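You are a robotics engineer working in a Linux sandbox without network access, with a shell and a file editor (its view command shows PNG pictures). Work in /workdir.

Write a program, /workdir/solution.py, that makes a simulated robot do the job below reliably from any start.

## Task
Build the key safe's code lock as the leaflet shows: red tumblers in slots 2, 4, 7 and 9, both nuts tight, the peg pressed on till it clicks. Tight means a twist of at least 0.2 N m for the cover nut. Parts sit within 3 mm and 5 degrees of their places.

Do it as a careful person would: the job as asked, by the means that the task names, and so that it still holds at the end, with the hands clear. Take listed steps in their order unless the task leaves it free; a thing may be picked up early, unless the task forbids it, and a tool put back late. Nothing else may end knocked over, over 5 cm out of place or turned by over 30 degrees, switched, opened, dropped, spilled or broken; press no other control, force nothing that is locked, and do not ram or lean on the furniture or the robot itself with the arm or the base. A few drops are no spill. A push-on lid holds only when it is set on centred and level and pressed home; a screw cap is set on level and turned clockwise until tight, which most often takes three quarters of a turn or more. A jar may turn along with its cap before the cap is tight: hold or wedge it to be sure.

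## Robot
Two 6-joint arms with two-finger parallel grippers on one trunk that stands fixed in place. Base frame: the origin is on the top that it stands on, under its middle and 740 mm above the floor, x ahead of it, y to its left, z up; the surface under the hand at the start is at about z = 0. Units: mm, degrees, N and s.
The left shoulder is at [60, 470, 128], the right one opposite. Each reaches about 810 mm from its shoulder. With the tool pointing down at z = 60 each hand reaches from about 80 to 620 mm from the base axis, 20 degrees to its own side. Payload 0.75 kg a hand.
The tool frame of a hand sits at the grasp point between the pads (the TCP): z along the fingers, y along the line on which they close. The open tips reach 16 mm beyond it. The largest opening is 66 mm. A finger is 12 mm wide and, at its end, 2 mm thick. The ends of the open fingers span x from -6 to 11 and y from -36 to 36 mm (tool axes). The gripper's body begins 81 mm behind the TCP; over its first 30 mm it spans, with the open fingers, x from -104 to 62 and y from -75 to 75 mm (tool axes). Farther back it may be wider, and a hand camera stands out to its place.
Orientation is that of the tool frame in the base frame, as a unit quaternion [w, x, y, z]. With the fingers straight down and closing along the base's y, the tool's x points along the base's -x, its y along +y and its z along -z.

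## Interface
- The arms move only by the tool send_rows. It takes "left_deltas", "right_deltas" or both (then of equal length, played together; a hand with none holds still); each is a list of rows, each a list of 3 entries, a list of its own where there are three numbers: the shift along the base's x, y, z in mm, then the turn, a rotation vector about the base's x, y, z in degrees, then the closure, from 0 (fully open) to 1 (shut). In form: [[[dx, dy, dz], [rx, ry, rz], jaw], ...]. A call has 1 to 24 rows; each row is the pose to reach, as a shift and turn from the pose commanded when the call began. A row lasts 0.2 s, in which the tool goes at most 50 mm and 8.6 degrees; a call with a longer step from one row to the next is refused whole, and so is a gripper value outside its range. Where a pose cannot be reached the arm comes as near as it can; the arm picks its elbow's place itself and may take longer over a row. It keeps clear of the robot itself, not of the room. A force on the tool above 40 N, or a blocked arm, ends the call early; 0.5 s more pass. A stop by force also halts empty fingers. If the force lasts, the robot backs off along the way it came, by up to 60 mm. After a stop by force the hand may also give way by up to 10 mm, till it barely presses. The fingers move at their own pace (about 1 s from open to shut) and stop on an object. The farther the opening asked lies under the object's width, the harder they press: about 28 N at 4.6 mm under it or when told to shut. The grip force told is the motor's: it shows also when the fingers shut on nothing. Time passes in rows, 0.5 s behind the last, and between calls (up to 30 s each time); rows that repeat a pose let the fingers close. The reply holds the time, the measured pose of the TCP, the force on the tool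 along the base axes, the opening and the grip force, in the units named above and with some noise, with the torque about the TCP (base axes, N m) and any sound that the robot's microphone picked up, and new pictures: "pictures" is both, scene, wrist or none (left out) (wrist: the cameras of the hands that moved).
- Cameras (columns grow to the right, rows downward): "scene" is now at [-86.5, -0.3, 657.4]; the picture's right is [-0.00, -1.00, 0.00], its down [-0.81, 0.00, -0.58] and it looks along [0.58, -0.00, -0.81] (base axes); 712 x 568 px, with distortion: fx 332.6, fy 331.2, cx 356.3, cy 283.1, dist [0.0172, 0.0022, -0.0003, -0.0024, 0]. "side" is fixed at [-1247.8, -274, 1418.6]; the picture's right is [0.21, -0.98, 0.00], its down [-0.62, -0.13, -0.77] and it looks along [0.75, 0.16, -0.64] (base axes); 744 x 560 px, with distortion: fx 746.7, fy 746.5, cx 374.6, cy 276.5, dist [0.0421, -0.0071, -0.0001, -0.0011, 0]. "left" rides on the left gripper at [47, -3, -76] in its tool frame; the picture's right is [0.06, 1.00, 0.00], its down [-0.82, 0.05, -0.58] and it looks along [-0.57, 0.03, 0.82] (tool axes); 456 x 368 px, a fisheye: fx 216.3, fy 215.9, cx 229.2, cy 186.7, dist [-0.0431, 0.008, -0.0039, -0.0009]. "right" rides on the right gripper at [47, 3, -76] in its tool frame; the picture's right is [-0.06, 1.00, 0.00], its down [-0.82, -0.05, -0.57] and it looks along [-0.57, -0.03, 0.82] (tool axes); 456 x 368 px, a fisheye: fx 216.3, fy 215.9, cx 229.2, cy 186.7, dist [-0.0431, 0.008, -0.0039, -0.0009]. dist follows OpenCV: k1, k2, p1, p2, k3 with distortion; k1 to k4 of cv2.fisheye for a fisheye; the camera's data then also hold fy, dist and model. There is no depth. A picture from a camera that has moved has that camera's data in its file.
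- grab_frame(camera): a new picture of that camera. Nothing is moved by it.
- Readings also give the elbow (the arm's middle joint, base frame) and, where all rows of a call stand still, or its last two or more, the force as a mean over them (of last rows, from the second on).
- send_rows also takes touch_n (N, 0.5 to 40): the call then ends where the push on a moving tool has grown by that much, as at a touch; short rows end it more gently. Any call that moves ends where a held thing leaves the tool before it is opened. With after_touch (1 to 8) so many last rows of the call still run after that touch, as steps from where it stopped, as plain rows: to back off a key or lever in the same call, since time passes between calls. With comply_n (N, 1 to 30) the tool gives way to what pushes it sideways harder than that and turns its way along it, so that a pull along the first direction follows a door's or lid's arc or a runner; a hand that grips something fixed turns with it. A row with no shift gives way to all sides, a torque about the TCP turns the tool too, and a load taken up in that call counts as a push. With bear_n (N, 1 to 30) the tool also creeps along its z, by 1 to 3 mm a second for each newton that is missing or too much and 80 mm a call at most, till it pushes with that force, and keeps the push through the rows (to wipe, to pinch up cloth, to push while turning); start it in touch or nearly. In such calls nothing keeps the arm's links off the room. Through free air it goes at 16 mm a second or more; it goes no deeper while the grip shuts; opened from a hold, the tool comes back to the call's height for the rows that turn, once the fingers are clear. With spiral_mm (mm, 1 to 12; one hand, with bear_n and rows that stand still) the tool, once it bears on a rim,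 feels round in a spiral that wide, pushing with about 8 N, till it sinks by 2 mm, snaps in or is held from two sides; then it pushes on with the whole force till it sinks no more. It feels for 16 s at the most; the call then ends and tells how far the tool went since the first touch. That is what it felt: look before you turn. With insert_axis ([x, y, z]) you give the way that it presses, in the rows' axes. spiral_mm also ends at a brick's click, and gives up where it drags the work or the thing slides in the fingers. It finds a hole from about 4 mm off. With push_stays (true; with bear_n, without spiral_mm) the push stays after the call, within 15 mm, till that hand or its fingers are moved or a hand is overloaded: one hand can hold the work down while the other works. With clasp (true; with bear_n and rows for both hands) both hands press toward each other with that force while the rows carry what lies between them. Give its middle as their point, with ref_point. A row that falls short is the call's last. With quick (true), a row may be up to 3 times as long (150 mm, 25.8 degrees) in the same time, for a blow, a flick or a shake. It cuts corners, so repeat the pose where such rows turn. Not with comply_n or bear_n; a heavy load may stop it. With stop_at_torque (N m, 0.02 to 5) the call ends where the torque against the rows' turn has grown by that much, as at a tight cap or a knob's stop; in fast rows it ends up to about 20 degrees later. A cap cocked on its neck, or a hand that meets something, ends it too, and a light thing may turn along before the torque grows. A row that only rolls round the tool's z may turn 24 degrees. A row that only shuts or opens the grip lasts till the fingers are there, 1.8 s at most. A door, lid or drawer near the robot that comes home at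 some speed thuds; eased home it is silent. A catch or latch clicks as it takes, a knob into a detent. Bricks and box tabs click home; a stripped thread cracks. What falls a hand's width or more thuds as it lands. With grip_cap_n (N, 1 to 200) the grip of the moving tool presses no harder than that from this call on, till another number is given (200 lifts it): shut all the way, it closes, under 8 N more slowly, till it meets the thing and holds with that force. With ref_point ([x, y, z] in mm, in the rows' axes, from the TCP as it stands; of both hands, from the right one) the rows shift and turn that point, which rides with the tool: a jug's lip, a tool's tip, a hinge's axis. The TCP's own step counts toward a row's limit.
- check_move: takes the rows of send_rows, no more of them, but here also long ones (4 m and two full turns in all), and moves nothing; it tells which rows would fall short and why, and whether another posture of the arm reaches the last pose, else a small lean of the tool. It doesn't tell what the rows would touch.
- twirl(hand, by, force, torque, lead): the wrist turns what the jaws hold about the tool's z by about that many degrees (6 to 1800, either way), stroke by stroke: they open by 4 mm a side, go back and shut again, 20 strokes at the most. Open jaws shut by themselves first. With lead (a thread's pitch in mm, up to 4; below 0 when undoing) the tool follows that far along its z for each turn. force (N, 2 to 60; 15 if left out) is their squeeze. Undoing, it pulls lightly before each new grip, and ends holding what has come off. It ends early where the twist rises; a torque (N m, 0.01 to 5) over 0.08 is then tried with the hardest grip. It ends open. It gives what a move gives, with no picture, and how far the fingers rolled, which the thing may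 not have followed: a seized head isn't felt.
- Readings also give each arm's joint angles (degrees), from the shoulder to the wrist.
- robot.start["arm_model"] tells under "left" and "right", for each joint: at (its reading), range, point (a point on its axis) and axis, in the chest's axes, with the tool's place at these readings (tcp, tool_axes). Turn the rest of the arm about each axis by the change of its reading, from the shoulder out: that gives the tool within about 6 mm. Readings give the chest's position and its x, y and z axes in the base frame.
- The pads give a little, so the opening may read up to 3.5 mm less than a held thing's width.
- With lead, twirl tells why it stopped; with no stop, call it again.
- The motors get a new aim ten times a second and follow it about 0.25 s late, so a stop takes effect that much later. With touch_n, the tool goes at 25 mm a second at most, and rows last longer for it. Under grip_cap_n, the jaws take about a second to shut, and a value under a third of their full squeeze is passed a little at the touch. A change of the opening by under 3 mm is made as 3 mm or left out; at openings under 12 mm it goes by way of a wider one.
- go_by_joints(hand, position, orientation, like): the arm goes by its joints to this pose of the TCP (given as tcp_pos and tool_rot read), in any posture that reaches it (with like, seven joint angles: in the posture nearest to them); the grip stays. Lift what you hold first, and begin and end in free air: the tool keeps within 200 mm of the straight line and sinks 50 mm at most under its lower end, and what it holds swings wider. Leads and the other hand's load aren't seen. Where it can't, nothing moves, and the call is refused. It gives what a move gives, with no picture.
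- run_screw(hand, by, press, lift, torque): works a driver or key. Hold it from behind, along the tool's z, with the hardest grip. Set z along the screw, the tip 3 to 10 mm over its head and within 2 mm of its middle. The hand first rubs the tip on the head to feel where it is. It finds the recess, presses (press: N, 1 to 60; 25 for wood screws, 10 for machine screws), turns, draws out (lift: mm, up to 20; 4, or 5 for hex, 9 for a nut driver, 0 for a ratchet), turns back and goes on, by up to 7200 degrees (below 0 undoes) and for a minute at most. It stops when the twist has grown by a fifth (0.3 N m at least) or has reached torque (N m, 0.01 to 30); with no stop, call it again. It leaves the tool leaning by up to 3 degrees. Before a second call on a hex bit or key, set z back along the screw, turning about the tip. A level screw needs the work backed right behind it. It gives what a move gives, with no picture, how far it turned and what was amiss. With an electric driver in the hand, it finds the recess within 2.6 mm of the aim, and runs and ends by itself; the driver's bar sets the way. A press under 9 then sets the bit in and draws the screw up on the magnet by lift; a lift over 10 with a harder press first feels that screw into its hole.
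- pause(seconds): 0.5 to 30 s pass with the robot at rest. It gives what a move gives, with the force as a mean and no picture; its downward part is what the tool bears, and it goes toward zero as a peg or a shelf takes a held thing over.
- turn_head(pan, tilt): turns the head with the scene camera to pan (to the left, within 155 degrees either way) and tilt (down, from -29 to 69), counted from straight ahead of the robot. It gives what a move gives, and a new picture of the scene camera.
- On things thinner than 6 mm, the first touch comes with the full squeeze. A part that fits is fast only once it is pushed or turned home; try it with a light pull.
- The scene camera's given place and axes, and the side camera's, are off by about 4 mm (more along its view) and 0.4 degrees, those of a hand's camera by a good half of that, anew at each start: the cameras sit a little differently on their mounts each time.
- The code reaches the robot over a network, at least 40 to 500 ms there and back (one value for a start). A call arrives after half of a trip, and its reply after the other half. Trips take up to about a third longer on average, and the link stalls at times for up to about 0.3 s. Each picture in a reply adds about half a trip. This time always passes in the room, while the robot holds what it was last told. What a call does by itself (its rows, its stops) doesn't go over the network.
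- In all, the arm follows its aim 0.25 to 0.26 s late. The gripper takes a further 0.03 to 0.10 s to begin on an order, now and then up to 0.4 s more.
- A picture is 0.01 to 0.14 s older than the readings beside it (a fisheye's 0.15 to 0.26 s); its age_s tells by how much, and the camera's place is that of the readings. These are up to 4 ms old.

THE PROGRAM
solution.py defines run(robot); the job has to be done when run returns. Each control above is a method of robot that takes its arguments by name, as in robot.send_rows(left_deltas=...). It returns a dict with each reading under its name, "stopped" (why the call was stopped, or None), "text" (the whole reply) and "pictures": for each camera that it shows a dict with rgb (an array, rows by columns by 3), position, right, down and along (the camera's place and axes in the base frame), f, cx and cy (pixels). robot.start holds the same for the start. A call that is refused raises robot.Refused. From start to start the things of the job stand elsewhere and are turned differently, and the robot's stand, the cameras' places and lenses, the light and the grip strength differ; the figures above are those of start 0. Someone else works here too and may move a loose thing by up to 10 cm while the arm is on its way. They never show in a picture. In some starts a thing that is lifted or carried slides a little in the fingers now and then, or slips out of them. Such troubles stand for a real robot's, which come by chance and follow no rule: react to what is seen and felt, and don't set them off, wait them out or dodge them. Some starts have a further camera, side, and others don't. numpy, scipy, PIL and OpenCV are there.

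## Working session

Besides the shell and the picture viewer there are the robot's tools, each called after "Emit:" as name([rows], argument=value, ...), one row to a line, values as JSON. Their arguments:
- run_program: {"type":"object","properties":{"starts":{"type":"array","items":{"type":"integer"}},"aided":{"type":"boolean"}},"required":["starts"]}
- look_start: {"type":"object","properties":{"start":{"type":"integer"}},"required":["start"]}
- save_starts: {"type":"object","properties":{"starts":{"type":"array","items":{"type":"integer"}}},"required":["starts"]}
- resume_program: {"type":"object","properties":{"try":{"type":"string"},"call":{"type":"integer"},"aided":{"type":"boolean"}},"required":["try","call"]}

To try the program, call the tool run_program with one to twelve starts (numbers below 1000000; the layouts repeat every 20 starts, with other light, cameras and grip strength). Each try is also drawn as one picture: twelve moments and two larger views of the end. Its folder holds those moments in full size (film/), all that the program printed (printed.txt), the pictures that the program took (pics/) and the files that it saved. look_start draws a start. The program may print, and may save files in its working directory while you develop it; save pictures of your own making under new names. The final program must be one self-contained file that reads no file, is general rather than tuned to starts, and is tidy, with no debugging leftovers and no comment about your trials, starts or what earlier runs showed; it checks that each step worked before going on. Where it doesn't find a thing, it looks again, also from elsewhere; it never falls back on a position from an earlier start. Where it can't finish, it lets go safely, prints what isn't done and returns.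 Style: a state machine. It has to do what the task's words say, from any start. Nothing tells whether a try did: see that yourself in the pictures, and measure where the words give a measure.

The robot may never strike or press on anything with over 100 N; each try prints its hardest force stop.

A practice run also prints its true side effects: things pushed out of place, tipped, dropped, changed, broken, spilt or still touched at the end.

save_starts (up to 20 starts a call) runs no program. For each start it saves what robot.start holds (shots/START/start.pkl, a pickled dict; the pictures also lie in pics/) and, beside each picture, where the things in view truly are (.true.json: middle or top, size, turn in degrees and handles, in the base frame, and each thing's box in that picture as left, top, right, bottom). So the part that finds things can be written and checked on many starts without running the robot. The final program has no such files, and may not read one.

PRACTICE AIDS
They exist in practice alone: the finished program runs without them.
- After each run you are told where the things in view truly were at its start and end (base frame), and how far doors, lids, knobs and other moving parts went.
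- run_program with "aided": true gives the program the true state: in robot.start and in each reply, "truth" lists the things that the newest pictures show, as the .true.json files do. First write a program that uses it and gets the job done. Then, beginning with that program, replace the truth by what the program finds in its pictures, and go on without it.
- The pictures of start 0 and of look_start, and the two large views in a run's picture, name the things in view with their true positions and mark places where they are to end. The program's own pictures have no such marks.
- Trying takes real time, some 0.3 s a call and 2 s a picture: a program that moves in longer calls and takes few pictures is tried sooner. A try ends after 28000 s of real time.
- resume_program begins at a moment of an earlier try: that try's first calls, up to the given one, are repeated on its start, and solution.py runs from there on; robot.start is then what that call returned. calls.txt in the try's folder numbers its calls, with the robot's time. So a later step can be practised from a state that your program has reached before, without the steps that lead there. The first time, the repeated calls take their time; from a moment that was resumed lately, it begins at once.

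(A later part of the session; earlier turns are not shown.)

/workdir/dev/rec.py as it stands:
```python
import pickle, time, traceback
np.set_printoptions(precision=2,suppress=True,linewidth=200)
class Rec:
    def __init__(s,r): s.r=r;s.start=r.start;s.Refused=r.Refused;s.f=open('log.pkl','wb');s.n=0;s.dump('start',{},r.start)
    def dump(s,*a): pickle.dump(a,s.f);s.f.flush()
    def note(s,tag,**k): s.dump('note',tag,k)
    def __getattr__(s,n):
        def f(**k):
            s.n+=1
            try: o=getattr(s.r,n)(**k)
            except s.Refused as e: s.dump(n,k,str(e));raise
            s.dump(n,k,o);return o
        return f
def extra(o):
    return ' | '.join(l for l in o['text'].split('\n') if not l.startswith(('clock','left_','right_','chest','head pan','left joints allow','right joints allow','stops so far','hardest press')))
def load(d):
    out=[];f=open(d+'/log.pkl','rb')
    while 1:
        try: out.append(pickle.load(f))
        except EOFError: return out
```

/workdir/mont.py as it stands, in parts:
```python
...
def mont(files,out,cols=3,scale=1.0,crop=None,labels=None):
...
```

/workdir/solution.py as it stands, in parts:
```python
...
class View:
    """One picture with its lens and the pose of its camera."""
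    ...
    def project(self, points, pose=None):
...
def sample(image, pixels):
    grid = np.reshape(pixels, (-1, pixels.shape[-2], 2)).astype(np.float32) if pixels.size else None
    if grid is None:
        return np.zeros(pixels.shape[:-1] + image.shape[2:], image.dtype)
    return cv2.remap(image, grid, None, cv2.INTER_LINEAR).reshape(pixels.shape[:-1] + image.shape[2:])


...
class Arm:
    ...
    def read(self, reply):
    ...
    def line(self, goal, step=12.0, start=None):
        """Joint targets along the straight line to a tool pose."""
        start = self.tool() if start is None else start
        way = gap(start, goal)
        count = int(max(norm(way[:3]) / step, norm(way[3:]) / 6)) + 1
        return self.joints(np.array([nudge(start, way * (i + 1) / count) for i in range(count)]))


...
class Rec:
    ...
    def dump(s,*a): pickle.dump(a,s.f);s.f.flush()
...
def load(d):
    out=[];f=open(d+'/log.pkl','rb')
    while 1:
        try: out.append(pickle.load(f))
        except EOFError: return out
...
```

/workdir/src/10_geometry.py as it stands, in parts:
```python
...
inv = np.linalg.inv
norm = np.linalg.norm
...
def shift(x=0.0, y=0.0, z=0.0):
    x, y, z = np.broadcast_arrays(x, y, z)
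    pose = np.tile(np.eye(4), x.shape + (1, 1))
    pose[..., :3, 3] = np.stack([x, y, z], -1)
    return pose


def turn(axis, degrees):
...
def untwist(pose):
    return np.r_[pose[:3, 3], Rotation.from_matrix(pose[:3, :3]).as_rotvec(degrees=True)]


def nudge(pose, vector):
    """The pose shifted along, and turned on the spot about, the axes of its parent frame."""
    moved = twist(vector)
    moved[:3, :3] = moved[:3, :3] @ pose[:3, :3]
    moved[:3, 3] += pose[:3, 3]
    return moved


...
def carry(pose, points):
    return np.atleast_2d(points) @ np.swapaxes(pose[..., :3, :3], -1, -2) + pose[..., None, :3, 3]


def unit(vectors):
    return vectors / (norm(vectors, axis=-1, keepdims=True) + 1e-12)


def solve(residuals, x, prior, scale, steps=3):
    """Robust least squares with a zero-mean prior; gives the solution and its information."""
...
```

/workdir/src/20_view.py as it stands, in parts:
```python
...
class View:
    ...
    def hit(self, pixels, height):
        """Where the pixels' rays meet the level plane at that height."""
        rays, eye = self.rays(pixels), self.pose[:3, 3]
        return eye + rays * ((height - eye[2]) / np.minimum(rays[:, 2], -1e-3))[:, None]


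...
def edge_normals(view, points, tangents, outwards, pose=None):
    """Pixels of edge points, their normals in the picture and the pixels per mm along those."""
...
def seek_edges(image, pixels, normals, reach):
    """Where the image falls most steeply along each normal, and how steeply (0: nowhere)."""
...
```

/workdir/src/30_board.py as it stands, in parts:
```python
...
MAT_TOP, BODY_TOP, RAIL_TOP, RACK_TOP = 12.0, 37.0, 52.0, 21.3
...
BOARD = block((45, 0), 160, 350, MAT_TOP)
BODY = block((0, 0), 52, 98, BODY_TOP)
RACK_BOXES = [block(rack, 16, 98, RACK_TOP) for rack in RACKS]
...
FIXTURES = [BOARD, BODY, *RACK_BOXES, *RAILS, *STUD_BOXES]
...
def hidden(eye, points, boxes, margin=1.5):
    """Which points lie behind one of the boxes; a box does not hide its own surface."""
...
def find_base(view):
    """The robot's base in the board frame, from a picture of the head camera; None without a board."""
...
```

View /workdir/tmp/a.png

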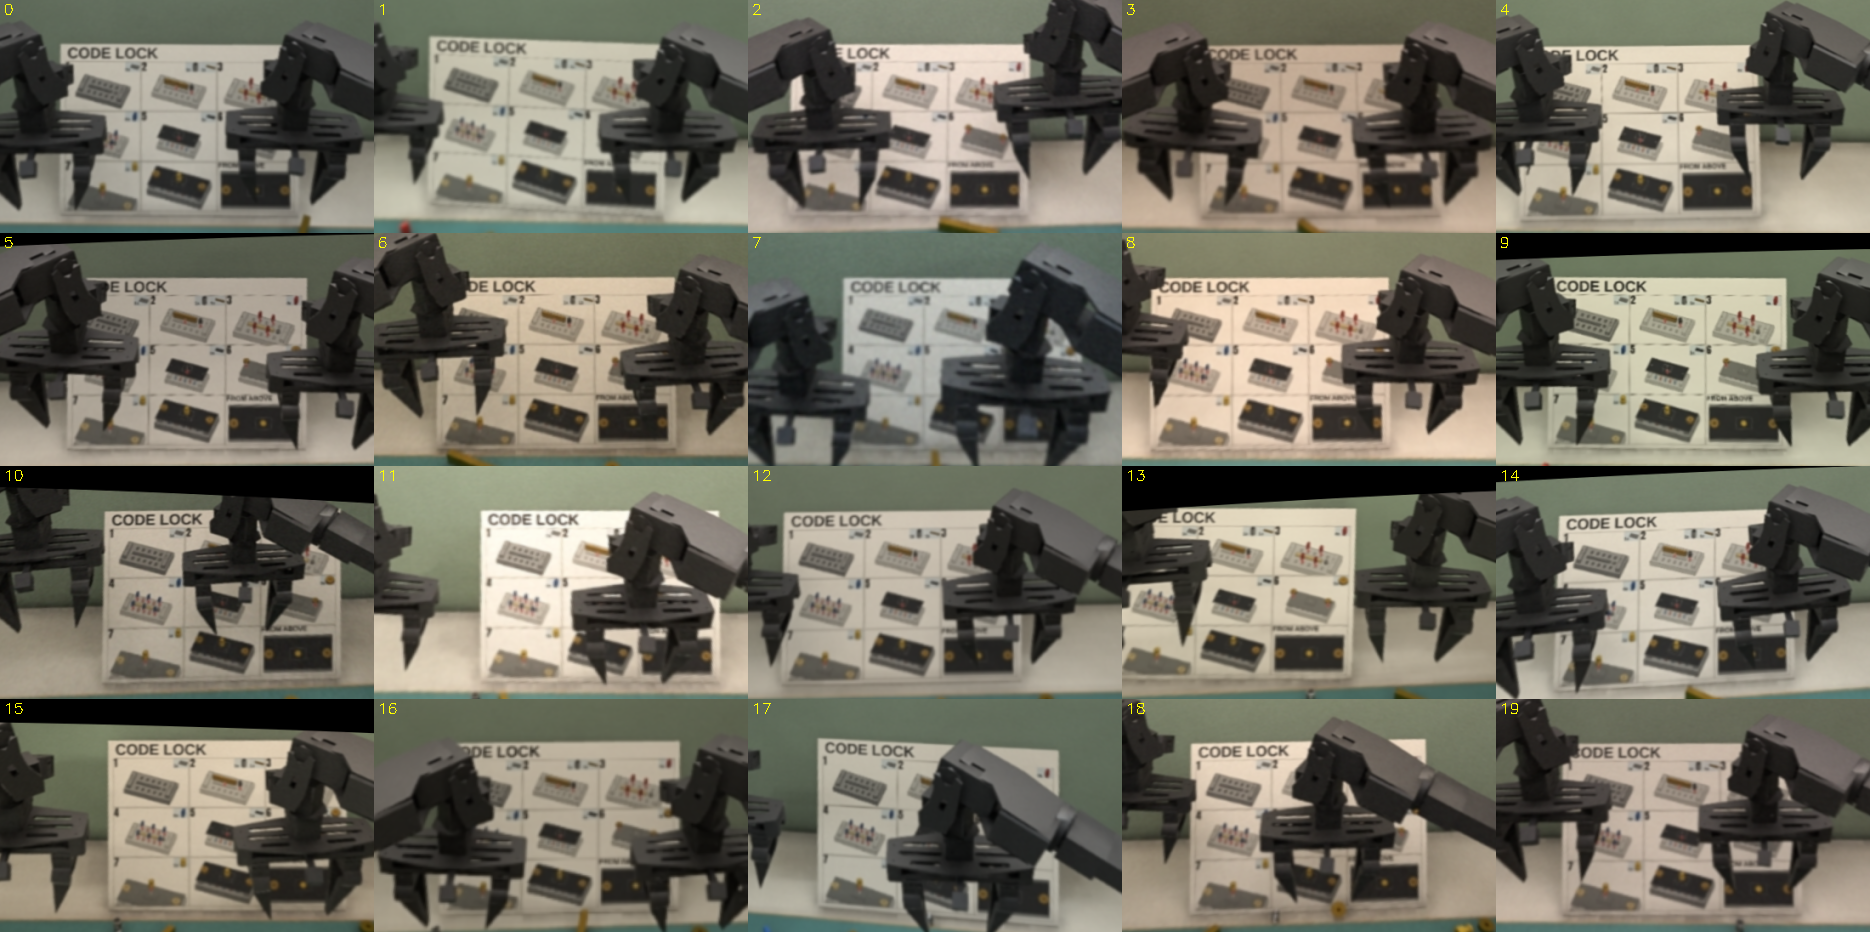

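```bash
cd /workdir && cat > tmp/an.py <<'E'
exec(open('solution.py').read())
import sys;sys.path.insert(0,'.');from mont import mont
VS=[]
G=np.array([(x,y,12.) for x in range(-105,200,8) for y in range(-340,341,8)])
for s in (0,20):
    L=load(f'runs/013_start{s}')
    for a,(k,tag,d) in zip(L,L[1:]):
        if k=='note' and 'cam' in d:
            VS.append(dict(pic=a[2]['pictures'][d['h']],cam=d['cam'],clear=d['clear'],s=s,h=d['h'],name=d.get('name'),i=d.get('i'),p=d.get('p')))
            v=View(VS[-1]['pic']);v.pose=d['cam'];uv=v.project(G);c=sample(v.rgb,uv)[(sample(d['clear'],uv)>0)];c=c[c[:,1]>1.2*c[:,0]]
            if s==0 and len(VS)%3==0: print(d['h'],np.median(c/c[:,1:2],0),np.percentile(c[:,1],[5,50,90]))
pickle.dump(VS,open('tmp/VS.pkl','wb'))
ims=[]
for d in [d for d in VS if d['name']][:29:2]:
    v=View(d['pic']);v.pose=d['cam'];u=v.project(d['p']);uv=v.project(G);c=sample(v.rgb,uv)[(sample(d['clear'],uv)>0)];c=c[c[:,1]>1.2*c[:,0]]
    im=v.rgb/np.median(c/c[:,1:2],0)/np.percentile(c[:,1],75)*[65,100,102]
    u=u.astype(int);im=im[u[1]-40:u[1]+40,u[0]-40:u[0]+40];l=np.log(im+4)
    uu=l[...,0]-l[...,1];vv=l[...,2]-l[...,1];pl=np.full((240,240,3),255,'uint8')
    for g in range(-4,5): cv2.line(pl,(120+g*30,0),(120+g*30,240),(200,200,200) if g else(0,0,0));cv2.line(pl,(0,90+g*30),(240,90+g*30),(200,200,200) if g else(0,0,0))
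    pl[(90-vv*60).clip(0,239).astype(int),(120+uu*60).clip(0,239).astype(int)]=im[...,::-1].clip(0,255)
    ims+= [cv2.resize(im[...,::-1].clip(0,255).astype('uint8'),None,fx=3,fy=3),pl]
mont(ims,'tmp/a.png',8)
E
python tmp/an.py
```

```text
left [0.68 1.   0.97] [ 60.17  90.01 102.47]
left [0.68 1.   0.98] [ 50.4   97.37 102.09]
left [0.68 1.   0.98] [ 53.81  95.58 100.99]
left [0.68 1.   0.98] [ 67.52 107.41 117.91]
left [0.68 1.   0.99] [43.09 88.63 93.86]
left [0.68 1.   0.99] [69.67 88.9  98.03]
right [0.68 1.   0.93] [ 94.07 158.08 171.09]
right [0.67 1.   0.93] [ 66.21 114.06 124.37]
right [0.68 1.   0.93] [ 90.99 141.83 157.43]
right [0.67 1.   0.93] [ 82.87 127.34 151.52]
right [0.68 1.   0.93] [ 79.96 122.61 152.04]
```

View /workdir/tmp/a.png

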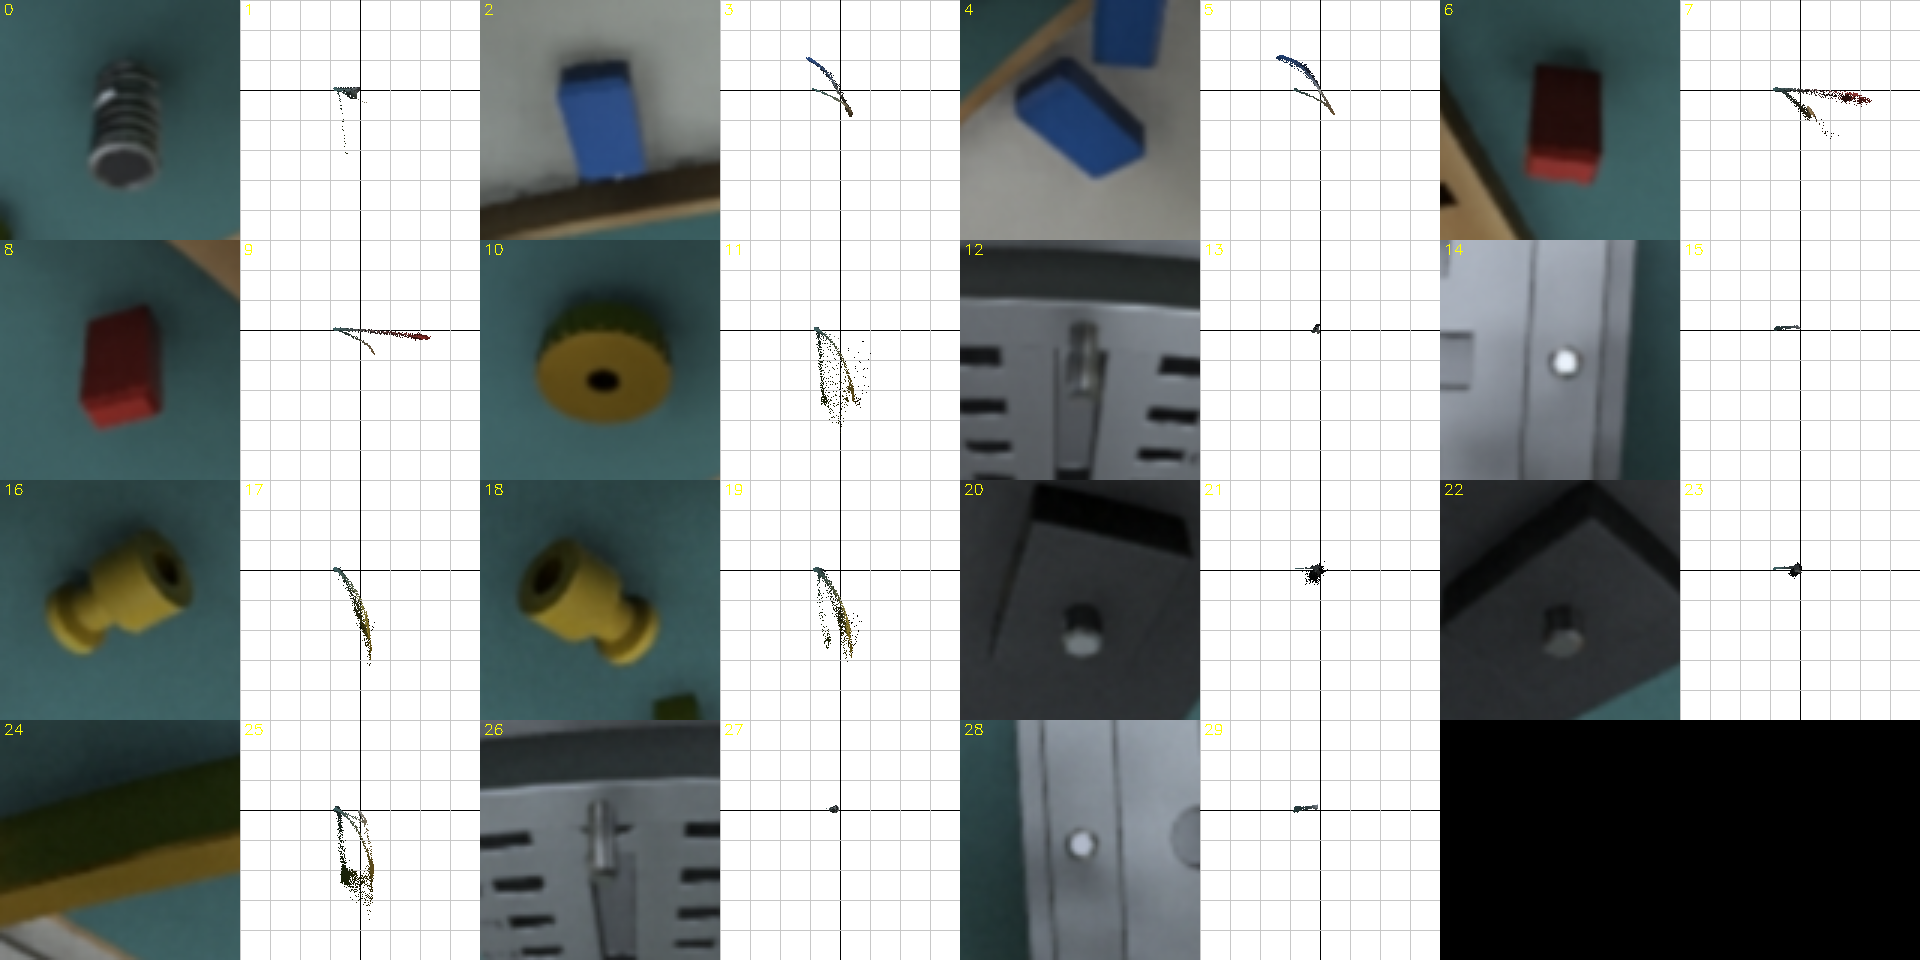

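```bash
cd /workdir && cat > src/40_parts.py <<'E'
# ---------------------------------------------------------------- the parts and how they are found

def chamfered(half, inset, length):
    """Corners of a block whose top and bottom ends taper."""
    x, y, z = half
    return np.array([np.multiply(corner, signs) for corner in ((x, y, z - length), (x - inset, y - inset, z))
                     for signs in itertools.product((1, -1), repeat=3)])


def lathe(*profile):
    """Corners of a turned shape, from pairs of radius and height."""
    return carry(turn(Z, np.arange(0, 360, 15)), [(radius, 0, height) for radius, height in profile]).reshape(-1, 3)


@dataclass(eq=False)
class Kind:
    """A sort of part. Its frame is in the middle of its bounding box, with z up as it is built in."""
    name: str
    colour: str
    pieces: list
    rests: list
    round: bool = False
    reversible: bool = True

    def __post_init__(self):
        self.corners = np.vstack(self.pieces)
        self.half = self.corners.max(0)


@dataclass(eq=False)
class Part(Box):
    kind: Kind = None
    score: float = 0.0
    exact: bool = False

    @property
    def centre(self):
        return self.pose[:3, 3]


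BLOCK_RESTS = [np.eye(4), turn(X, 90), turn(Y, 90)]
PLATE_TOP, BOSS_TOP, BOSS_HALF = -10.0, 6.0, (15.0, 20.0)
RED = Kind("red tumbler", "red", [chamfered((7, 4, 14), 1.2, 2)], BLOCK_RESTS)
BLUE = Kind("blue tumbler", "blue", RED.pieces, BLOCK_RESTS)
SLIDE = Kind("slide", "yellow", [chamfered((50, 6, 12), 0.5, 1)], BLOCK_RESTS[:2])
SPRING = Kind("spring", "steel", [lathe((7, -13), (7, 13))], BLOCK_RESTS[:2], round=True)
NUT = Kind("nut", "yellow", [lathe((13, -6.5), (13, 6.5))], BLOCK_RESTS[:2], round=True)
PEG = Kind("peg", "yellow", [lathe((9, -13), (9, 0)), lathe((5, 0), (5, 9)), lathe((8, 9), (8, 12), (7, 13))],
           [np.eye(4), turn(X, 94), turn(X, 180)], round=True, reversible=False)
COVER = Kind("cover", "black", [chamfered((45, 98, 1.5), 0, 0) + (0, 0, PLATE_TOP - 1.5),
                                chamfered((*BOSS_HALF, 8), 0, 0) + (0, 0, BOSS_TOP - 8), lathe((4, BOSS_TOP), (4, 13))],
             [np.eye(4)], reversible=False)
KINDS = [COVER, SLIDE, NUT, PEG, RED, BLUE, SPRING]
MAT_GRID = np.array(list(itertools.product(range(-105, 200, 8), range(-340, 341, 8), [MAT_TOP])))


def disc(size):
    return cv2.getStructuringElement(cv2.MORPH_ELLIPSE, (int(size) | 1,) * 2)


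def tints(rgb):
    """For each colour, a contrast that is about zero or less on table, mat, wood and metal."""
    red, green, blue = np.moveaxis(rgb, -1, 0)
    return {"red": red - 1.7 * green + 0.7 * blue, "blue": blue - green,
            "yellow": green - blue - 1.4 * np.maximum(red - green, 0)}


def add_cues(view):
    """Gives a placed view, for each colour, a vote from -1 to 1 per pixel and an image for exact edges."""
    pixels = view.project(MAT_GRID)
    mat = sample(view.rgb, pixels)[sample(view.clear, pixels) > 0]
    mat = np.vstack([mat[(mat[:, 1] > 1.2 * mat[:, 0]) & (mat[:, 1] > 25)], (80, 117, 110)])
    rgb = (view.rgb / np.median(mat / mat[:, 1:2], 0) * (65, 100, 102) / np.percentile(mat[:, 1], 75)).astype(np.float32)
    log = np.log(rgb + 4)
    chroma, view.edges = tints(log), tints(rgb)
    view.votes = {colour: ((chroma[colour] - limit) / 0.1).clip(-1, 1)
                  for colour, limit in (("red", 0.2), ("blue", 0.17), ("yellow", 0.35))}
    view.votes["yellow"][(view.rgb[..., 1] > 240) & (chroma["yellow"] > 0.12) & (chroma["yellow"] < 0.4)] = 0.3
    grey = np.minimum((log[..., 0] - log[..., 1] + 0.3) / 0.06, (0.2 - np.abs(chroma["blue"])) / 0.06)
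    grey = np.minimum(grey, -view.votes["red"]).clip(-1, 1)
    size = 7 if view.fisheye else 3
    light = log[..., 1]
    groove = np.minimum((cv2.morphologyEx(light, cv2.MORPH_CLOSE, disc(5 * size)) - light - 0.4) / 0.1, grey)
    steel = np.minimum(cv2.dilate(groove, disc(size)), cv2.morphologyEx(grey, cv2.MORPH_CLOSE, disc(size)))
    view.votes["steel"] = cv2.morphologyEx(steel, cv2.MORPH_OPEN, disc(size)).clip(-1, 1)
    view.votes["black"] = np.minimum(grey, (np.log(105) - light) / 0.1).clip(-1, 1)
    for colour in ("steel", "black"):
        view.edges[colour] = 15 * cv2.GaussianBlur(view.votes[colour], (0, 0), 1)
    for votes in view.votes.values():
        votes *= view.clear


def outline(view, kind, pose, count=48):
    """Points on the part's outline as the camera sees it: own frame, pixels, outward normals."""
    eye = carry(inv(pose), view.pose[:3, 3])[0]
    ahead = unit(-eye)
    across = np.linalg.svd(ahead[None])[2][1:]

    def flat(points):
        return ((points - eye) @ across.T / np.maximum((points - eye) @ ahead, 1)[:, None] * norm(eye)).astype(np.float32)

    rings = [piece[cv2.convexHull(flat(piece), returnPoints=False)[:, 0]] for piece in kind.pieces]
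    lengths = [np.r_[0, np.cumsum(norm(flat(np.roll(ring, -1, 0)) - flat(ring), axis=1))] for ring in rings]
    spacing = min(max(length[-1] for length in lengths) / count, 4)
    rows = []
    for ring, length in zip(rings, lengths):
        places = np.arange(spacing / 2, length[-1], spacing)
        index = np.searchsorted(length, places) - 1
        sides = np.roll(ring, -1, 0)[index] - ring[index]
        points = ring[index] + sides * ((places - length[index]) / np.diff(length)[index])[:, None]
        others = [flat(other) for other in rings if other is not ring]
        free = [all(cv2.pointPolygonTest(other, point.tolist(), True) < -0.7 for other in others) for point in flat(points)]
        rows.append(np.hstack([points, unit(sides), unit(points - ring.mean(0))])[free])
    points, tangents, outwards = np.split(np.vstack(rows), 3, 1)
    pixels, normals, _ = edge_normals(view, points, tangents, outwards, inv(pose) @ view.pose)
    return points, pixels, normals


def refine(views, kind, pose, boxes, spread, reaches=(4, 2, 2)):
    """Fits the outline in all views; spread says how free the pose is. Gives pose and share of edges found."""
    x, met, seen = np.zeros(6), 0, 0
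    for stage, reach in enumerate(reaches):
        matches, seen, whole = [], 0, 0
        for view in views:
            points, pixels, normals = outline(view, kind, nudge(pose, x))
            shown = (sample(view.clear, pixels) > 0) & ~hidden(view.pose[:3, 3], carry(nudge(pose, x), points), boxes, 0.3)
            seen, whole = seen + shown.sum(), whole + len(shown)
            votes = view.votes[kind.colour]
            image = view.edges[kind.colour] if stage >= len(reaches) - 2 else 15 * votes
            found, strength = seek_edges(image, pixels[shown], normals[shown], reach)
            good = (strength > 1.5) & (sample(votes, found - (2.5 if view.fisheye else 1.2) * normals[shown]) > -0.5)
            matches.append((view, points[shown][good], found[good], normals[shown][good]))

        def residuals(x):
            moved = nudge(pose, x)
            return np.concatenate([np.sum((view.project(carry(moved, points)) - found) * normals, 1)
                                   for view, points, found, normals in matches])

        x = solve(residuals, x, np.diag(0.5 / np.square(spread)), reach / 3)[0]
        met = np.sum(np.exp(-residuals(x) ** 2 / 2))
    return nudge(pose, x), met / max(seen, 0.2 * whole)


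def support_height(point):
    """The height of what a thing rests on there."""
    return max([0.0] + [box.pose[2, 3] + box.half[2] for box in (BOARD, BODY, *RACK_BOXES)
                        if np.all(np.abs(point[:2] - box.pose[:2, 3]) < box.half[:2])])


def rested(kind, rotation, point, height):
    """The pose in which the part, so turned, rests at that place on a surface of that height."""
    return shift(point[0], point[1], height - carry(rotation, kind.corners)[:, 2].min()) @ rotation


def paint(image, view, kind, pose, value, origin=(0, 0)):
    for piece in kind.pieces:
        pixels = np.round((view.project(carry(pose, piece)) - origin) * 16).astype(np.int32)
        cv2.fillConvexPoly(image, cv2.convexHull(pixels), value, cv2.LINE_8, 4)
    return image


E
cat > dev/shapeba.py <<'E'
import sys,pickle;sys.path.insert(0,'.');from mont import mont
for f in('10_geometry','20_view','30_board','40_parts'): exec(open(f'src/{f}.py').read())
np.set_printoptions(precision=2,suppress=True,linewidth=200)
VS=pickle.load(open('tmp/VS.pkl','rb'))
def mk(d):
    v=View(d['pic']);v.pose=d['cam'];v.clear=d['clear'];add_cues(v);v.raw=d['pic']['rgb'];return v
def show(v,kind,pose,sz=36,sc=4):
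    u=np.round(v.project(pose[:3,3])).astype(int)-sz;im=cv2.getRectSubPix(np.ascontiguousarray(v.raw[...,::-1]),(2*sz+1,2*sz+1),tuple((u+sz).astype(float)));im=cv2.resize(im,None,fx=sc,fy=sc,interpolation=cv2.INTER_CUBIC)
    for p in outline(v,kind,pose)[1]: cv2.circle(im,tuple((((p-u+.5)*sc-.5)*16).astype(int)),16,(255,0,255),-1,16,4)
    return im
ims=[]
def ba(items,shape,p,colour,sz=36,sc=3):
    p=np.array(p,float);objs=[]
    for i,R in items:
        for s in(0,20):
            ds=[d for d in VS if d['s']==s and d['i']==i];objs.append([[mk(d) for d in ds],shift(*ds[0]['p'])@R])
    for it in range(5):
        kind=Kind('k',colour,shape(p),[]);H=np.eye(len(p))*.5;g=np.zeros(len(p))
        for o in objs:
            o[1],score=refine(o[0],kind,o[1],FIXTURES,[5,5,5,1,1,20]);rs=[];Js=[];Ks=[]
            for v in o[0]:
                P,uv,n=outline(v,kind,o[1],100);e,st=seek_edges(v.edges[colour],uv,n,2);ok=(st>1.5)&(sample(v.clear,uv)>0);P,uv,n,e=P[ok],uv[ok],n[ok],e[ok]
                rs.append(((uv-e)*n).sum(1));Js.append(np.array([((v.project(carry(nudge(o[1],d*.01),P))-uv)*n).sum(1)*100 for d in np.eye(6)]).T)
                def sd(k):
                    hs=[cv2.convexHull(v.project(carry(o[1],pc)).astype('f')) for pc in k];return np.array([max(cv2.pointPolygonTest(h,q.tolist(),True) for h in hs) for q in e])
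                s0=sd(shape(p));Ks.append(np.array([(sd(shape(p+d*.05))-s0)*20 for d in np.eye(len(p))]).T)
            r=np.concatenate(rs);w=np.sqrt(1/(1+(r/.5)**2));J=np.vstack(Js)*w[:,None];K=np.vstack(Ks)*w[:,None];K-=J@np.linalg.lstsq(J,K,rcond=1e-3)[0];H+=K.T@K;g+=K.T@(r*w)
            if it==4: print('  ',untwist(o[1]),round(score,2),np.median(np.abs(r)).round(2))
        p-=np.linalg.solve(H,g)
    print(colour,p)
    for o in objs[::2]: ims.extend(show(v,kind,o[1],sz,sc) for v in o[0])
ba([(3,turn(Z,65+90))],lambda p:[chamfered(p[:3],p[3],p[4])],[7,4,14,1.2,2],'red')
ba([(2,turn(Z,177)@turn(X,90))],lambda p:[chamfered(p[:3],p[3],p[4])],[7,4,14,1.2,2],'blue')
ba([(13,np.eye(4))],lambda p:[lathe((p[0],-p[1]),(p[0],p[1]))],[13,6],'yellow')
ba([(15,turn(Z,-3)@turn(Y,94))],lambda p:[lathe((p[0],-13),(p[0],p[1])),lathe((p[2],-1),(p[2],10)),lathe((p[3],p[4]),(p[3],p[5]),(p[6],p[7]))],[9,0,5,8,9,12,7,13],'yellow')
ba([(1,np.eye(4))],lambda p:[lathe((p[0],-p[1]),(p[0],p[1]))],[7,13],'steel')
ba([(0,turn(Z,-24))],lambda p:[chamfered(p[:3],p[3],p[4])],[50,6,12,1,2],'yellow',108,1)
ba([(12,np.eye(4))],lambda p:[chamfered(p[:3],0,0)+(0,0,-11.5)],[45,98,1.5],'black',216,.5)
mont(ims,'tmp/a.png',8)
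E
python dev/shapeba.py
```

```text
   [ 87.07 250.08  25.75  -0.42   0.2  155.38] 0.94 0.16
   [ 87.04 249.92  25.78  -0.51   0.07 154.87] 0.92 0.13
red [ 6.86  3.94 14.18  1.38  2.28]
   [ 74.11 370.68   3.87  10.44 124.99 123.16] 0.84 0.28
   [ 74.06 370.66   3.88  10.62 125.68 123.34] 0.83 0.27
blue [ 6.9   3.79 13.98  1.11  2.68]
   [146.54  56.24  20.26  -0.18  -0.88  -0.37] 0.9 0.21
   [146.18  56.11  20.7   -0.49   0.6  -41.52] 0.89 0.2
yellow [13.33  4.29]
   [  68.53 -146.29   20.56    0.9    94.01   -1.83] 0.92 0.31
   [  68.58 -146.37   20.64    1.06   94.15   -1.84] 0.92 0.32
yellow [ 8.97 -0.56  5.31  7.92  9.85 12.78  7.77 13.42]
   [142.47 124.43  24.67  -0.59  -0.96 -11.38] 0.85 0.39
   [142.51 124.18  24.81   0.26  -0.55  53.09] 0.81 0.3
steel [ 7.05 12.5 ]
   [ 160.99 -181.52   23.6     0.49    0.53  -23.98] 0.75 0.24
   [ 160.87 -181.04   23.64    0.78    0.52  -23.81] 0.73 0.27
yellow [49.47  5.88 12.5   1.8   1.43]
   [ -30.21 -235.05   33.61    0.16   -0.11    0.05] 0.89 0.22
   [ -30.17 -235.41   33.55    0.24    0.15   -0.01] 0.93 0.28
black [45.55 98.79  0.61]
```

View /workdir/tmp/a.png

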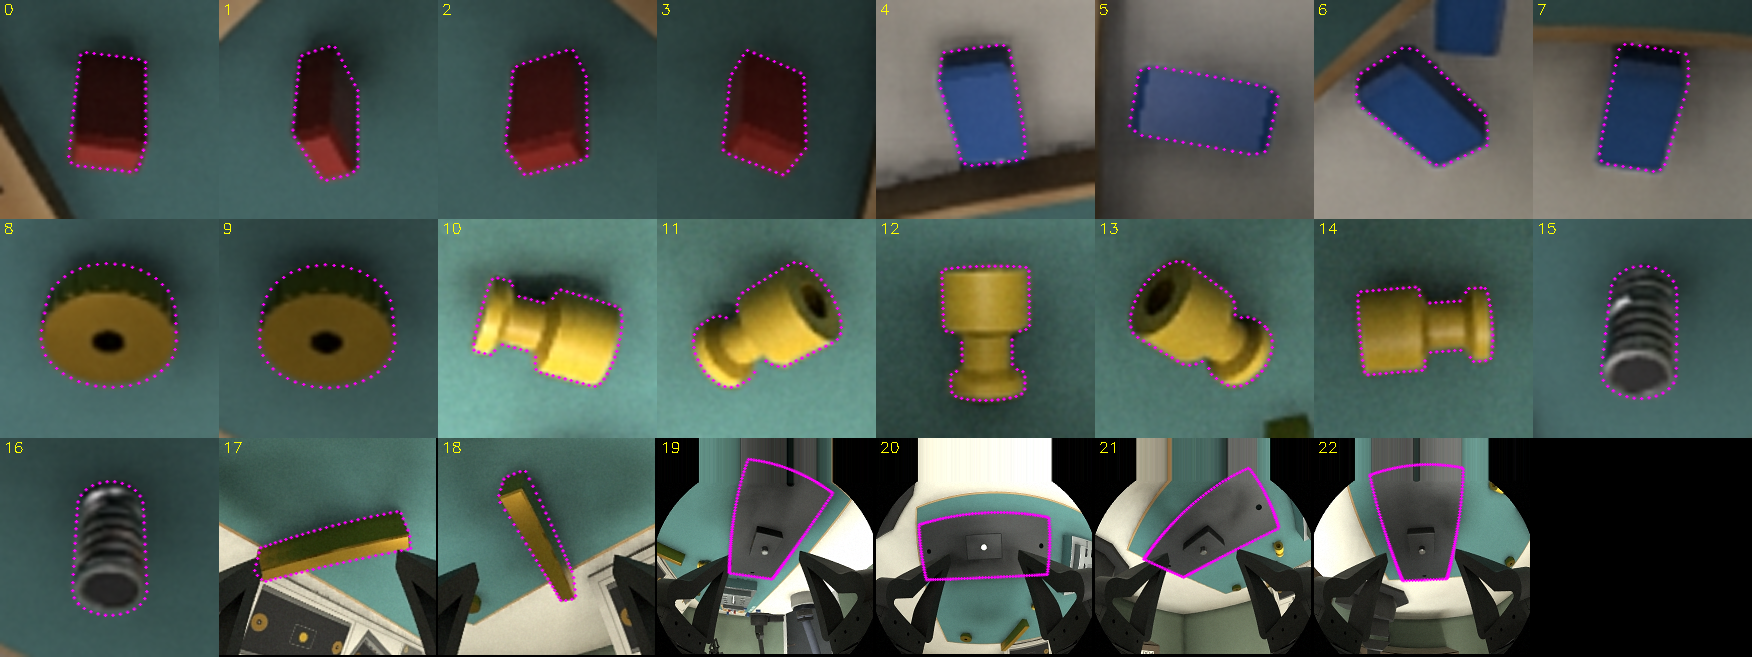

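```bash
cd /workdir && python - <<'E'
s=open('src/40_parts.py').read()
s=s.replace('chamfered((7, 4, 14), 1.2, 2)','chamfered((7, 4, 14), 1.3, 2.5)').replace('chamfered((50, 6, 12), 0.5, 1)','chamfered((50, 6, 12), 1.3, 2)')
s=s.replace('NUT = Kind("nut", "yellow", [lathe((13, -6.5), (13, 6.5))], BLOCK_RESTS[:2], round=True)','''NUT = Kind("nut", "yellow", [lathe((13.2, -2.5), (13.2, 6.5)), lathe((8, -6.5), (8, -2.5))],
           [np.eye(4), turn(X, 90), turn(X, 180)], round=True, reversible=False)''')
s=s.replace('lathe((9, -13), (9, 0)), lathe((5, 0), (5, 9)), lathe((8, 9), (8, 12), (7, 13))','lathe((9, -13), (9, -0.8)), lathe((5.2, -1), (5.2, 10)), lathe((7.9, 9.6), (7.9, 13))')
a=s.index('def support_height');b=s.index('def rested')
s=s[:a]+'''def support_height(points):
    """The height of what a thing rests on at these places."""
    return np.max([(np.abs(points[..., :2] - box.pose[:2, 3]) < box.half[:2]).all(-1) * (box.pose[2, 3] + box.half[2])
                   for box in (BOARD, BODY, *RACK_BOXES)], 0)


'''+s[b:]
s+='''def postures(kind, leaning):
    """The turns in which a part may be found: resting on a face, or leaning anyhow."""
    rests = kind.rests
    if leaning:
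        rests = [turn(X, tilt) @ turn(Z, spin) for tilt in range(0, 91 if kind.reversible else 181, 30)
                 for spin in ([0] if kind.round or tilt == 0 else range(0, 180, 45))]
    step = 30 if leaning else 6 if kind.half.max() > 30 else 15
    span = 180 if kind is COVER or kind.reversible and not leaning else 360
    return [turn(Z, yaw) @ rest for rest in rests
            for yaw in ([0] if kind.round and abs(rest[2, 2]) > 0.99 else range(0, span, step))]


RESTING, FREE = np.array([6, 6, 0.2, 0.3, 0.3, 20]), np.array([6, 6, 6, 20, 20, 20])


def match(views, votes, kind, point, boxes, leaning):
    """The part of that kind which covers most votes near the point, with what it covers in square mm."""
    steps = np.arange(-18, 18.1, 1.5)
    places = np.array(list(itertools.product(point[0] + steps, point[1] + steps, range(-12, 25, 3) if leaning else [0])))
    places[:, 2] = (places[:, 2] + support_height(places)).clip(0)
    guesses = []
    for rotation in postures(kind, leaning):
        pose, covered = rested(kind, rotation, point, support_height(point)), 0
        centres = places + (0, 0, pose[2, 3] - support_height(point))
        for view, image in zip(views, votes):
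            scale = view.focal[0] / norm(view.pose[:3, 3] - point)
            size, reach = int(1.3 * norm(kind.half) * scale) + 2, int(30 * scale) + 2
            middle = view.project(pose[:3, 3])
            shape = paint(np.zeros((2 * size + 1,) * 2, np.float32), view, kind, pose, 1, middle - size)
            window = sample(image, np.dstack(np.meshgrid(*[np.arange(-size - reach, size + reach + 1)] * 2)) + middle)
            response = cv2.matchTemplate(window, shape, cv2.TM_CCORR) / scale ** 2 / len(views)
            covered += sample(response, view.project(centres) - middle + reach)
        guesses.append((covered.max(), shift(*centres[covered.argmax()]) @ rotation))
    guesses.sort(key=lambda guess: -guess[0])
    close = views[0].fisheye
    fits = []
    for covered, pose in guesses[:(8 if leaning else 4) if close else 1]:
        pose, score = refine(views, kind, pose, boxes, FREE if leaning else RESTING, (7, 4, 3, 2, 2) if close else (2, 2))
        fits.append((Part(pose, kind.half, kind, score, close and score > 0.5), covered))
    return max(fits, key=lambda fit: fit[0].score)


def find_parts(views, within, known, boxes):
    """The parts, other than the known ones, that show at places for which within() holds."""
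    parts = []
    for colour in dict.fromkeys(kind.colour for kind in KINDS):
        votes = [view.votes[colour].copy() for view in views]
        open_pixels = [(image > 0).astype(np.uint8) for image in votes]

        def explain(kind, pose):
            for view, image, pixels in zip(views, votes, open_pixels):
                shape = paint(np.zeros_like(pixels), view, kind, pose, 1)
                image[shape > 0] = 0
                pixels[cv2.dilate(shape, disc(7 if view.fisheye else 3)) > 0] = 0

        for part in known + parts:
            explain(part.kind, part.pose)
        if colour in ("steel", "black"):
            for box in FIXTURES[1:]:
                explain(Kind("fixture", colour, [chamfered(box.half, 0, 0)], []), box.pose)
        for view, pixels in zip(views, open_pixels):
            for _ in range(30):
                _, labels, stats, middles = cv2.connectedComponentsWithStats(pixels)
                points = view.hit(np.nan_to_num(middles), 20)
                areas = stats[:, cv2.CC_STAT_AREA] * (norm(points - view.pose[:3, 3], axis=1) / view.focal[0]) ** 2
                areas *= within(points) & (np.arange(len(areas)) > 0)
                blob = areas.argmax()
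                if areas[blob] < (4000 if colour == "black" else 60 if view.fisheye else 30):
                    break
                kinds = [kind for kind in KINDS if kind.colour == colour and (kind is not SLIDE or areas[blob] > 700)]
                best = None
                for leaning in (False, True)[:1 + (len(views) > 1 and colour != "black")]:
                    fits = [match(views, votes, kind, points[blob], boxes, leaning) for kind in kinds]
                    part, covered = max(fits, key=lambda fit: fit[1] * (fit[0].score + 0.3))
                    if covered > 0 and (best is None or part.score > best.score + 0.1):
                        best = part
                    if part.score > 0.7:
                        break
                before = pixels[labels == blob].sum()
                if best is not None:
                    parts.append(best)
                    explain(best.kind, best.pose)
                if pixels[labels == blob].sum() > 0.85 * before:
                    pixels[labels == blob] = 0
    return parts


'''
open('src/40_parts.py','w').write(s)
E
cat > dev/t_scene.py <<'E'
import sys,pickle,json,glob;sys.path.insert(0,'.');from mont import mont
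for f in sorted(glob.glob('src/[1-5]*.py')): exec(open(f).read())
exec(open('dev/rec.py').read())
NAMES={'lock slide':SLIDE,'return spring':SPRING,'plain tumbler':BLUE,'code tumbler':RED,'lock cover':COVER,'cover nut':NUT,'key peg':PEG}
import re
TR=[]
for l in open('tmp/truth.txt'):
    if l.startswith('=='): TR.append([])
    else: m=re.match(r'\s*(\w+ \w+)\s+(\[.*?\])',l);TR[-1].append((NAMES[m[1]],np.array(eval(m[2]))))
ims=[]
for s in range(20):
    o=pickle.load(open(f'shots/{s}/start.pkl','rb'));t=time.time()
    v=View(o['pictures']['scene']);b=find_base(v);add_cues(v);x0=205 if s in(4,10,18) else 305 if s in(7,11,15,16) else 255
    def within(p):
        q=carry(inv(b),p);return (p[:,0]<235)&(q[:,0]>30)&(np.abs(p[:,1])<480)&(np.hypot(q[:,0],q[:,1])>55)&(np.hypot(q[:,0]-60,np.abs(q[:,1])-470)>115)
    ps=find_parts([v],within,[],FIXTURES);out=[];es=[]
    im=cv2.resize(o['pictures']['scene']['rgb'][...,::-1],None,fx=2,fy=2,interpolation=cv2.INTER_CUBIC)
    for p in ps:
        for u in outline(v,p.kind,p.pose,16)[1]: cv2.circle(im,tuple((((u+.5)*2-.5)*16).astype(int)),10,(255,0,255),-1,16,4)
    u=(v.project(np.array([45,0,12.]))*2).astype(int);ims.append(im[u[1]-140:u[1]+220,max(0,u[0]-420):u[0]+420])
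    for k,c in TR[s]:
        c=c-[x0,0,0];m=[p for p in ps if p.kind is k and norm((p.centre-c)[:2])<15]
        if m: m=min(m,key=lambda p:norm(p.centre-c));ps.remove(m);es.append(norm((m.centre-c)[:2]));out+=[f'(spring {m.score:.2f})']*(k is SPRING)
        else: out.append(f'MISS {k.name} {c}')
    print(s,round(time.time()-t,1),np.median(es).round(1),max(es).round(1),*out,'| extra',*[f'{p.kind.name}{p.centre.round()} {p.score:.2f}' for p in ps])
mont([ims[i] for i in(0,3,14,17,18,15)],'tmp/a.png',2)
E
python dev/t_scene.py
```

```text
Traceback (most recent call last):
  File "/workdir/dev/t_scene.py", line 16, in <module>
    ps=find_parts([v],within,[],FIXTURES);out=[];es=[]
  File "<string>", line 235, in find_parts
  File "<string>", line 193, in match
cv2.error: OpenCV(4.12.0) /io/opencv/modules/imgproc/src/templmatch.cpp:1168: error: (-215:Assertion failed) (depth == CV_8U || depth == CV_32F) && type == _templ.type() && _img.dims() <= 2 in function 'matchTemplate'
```

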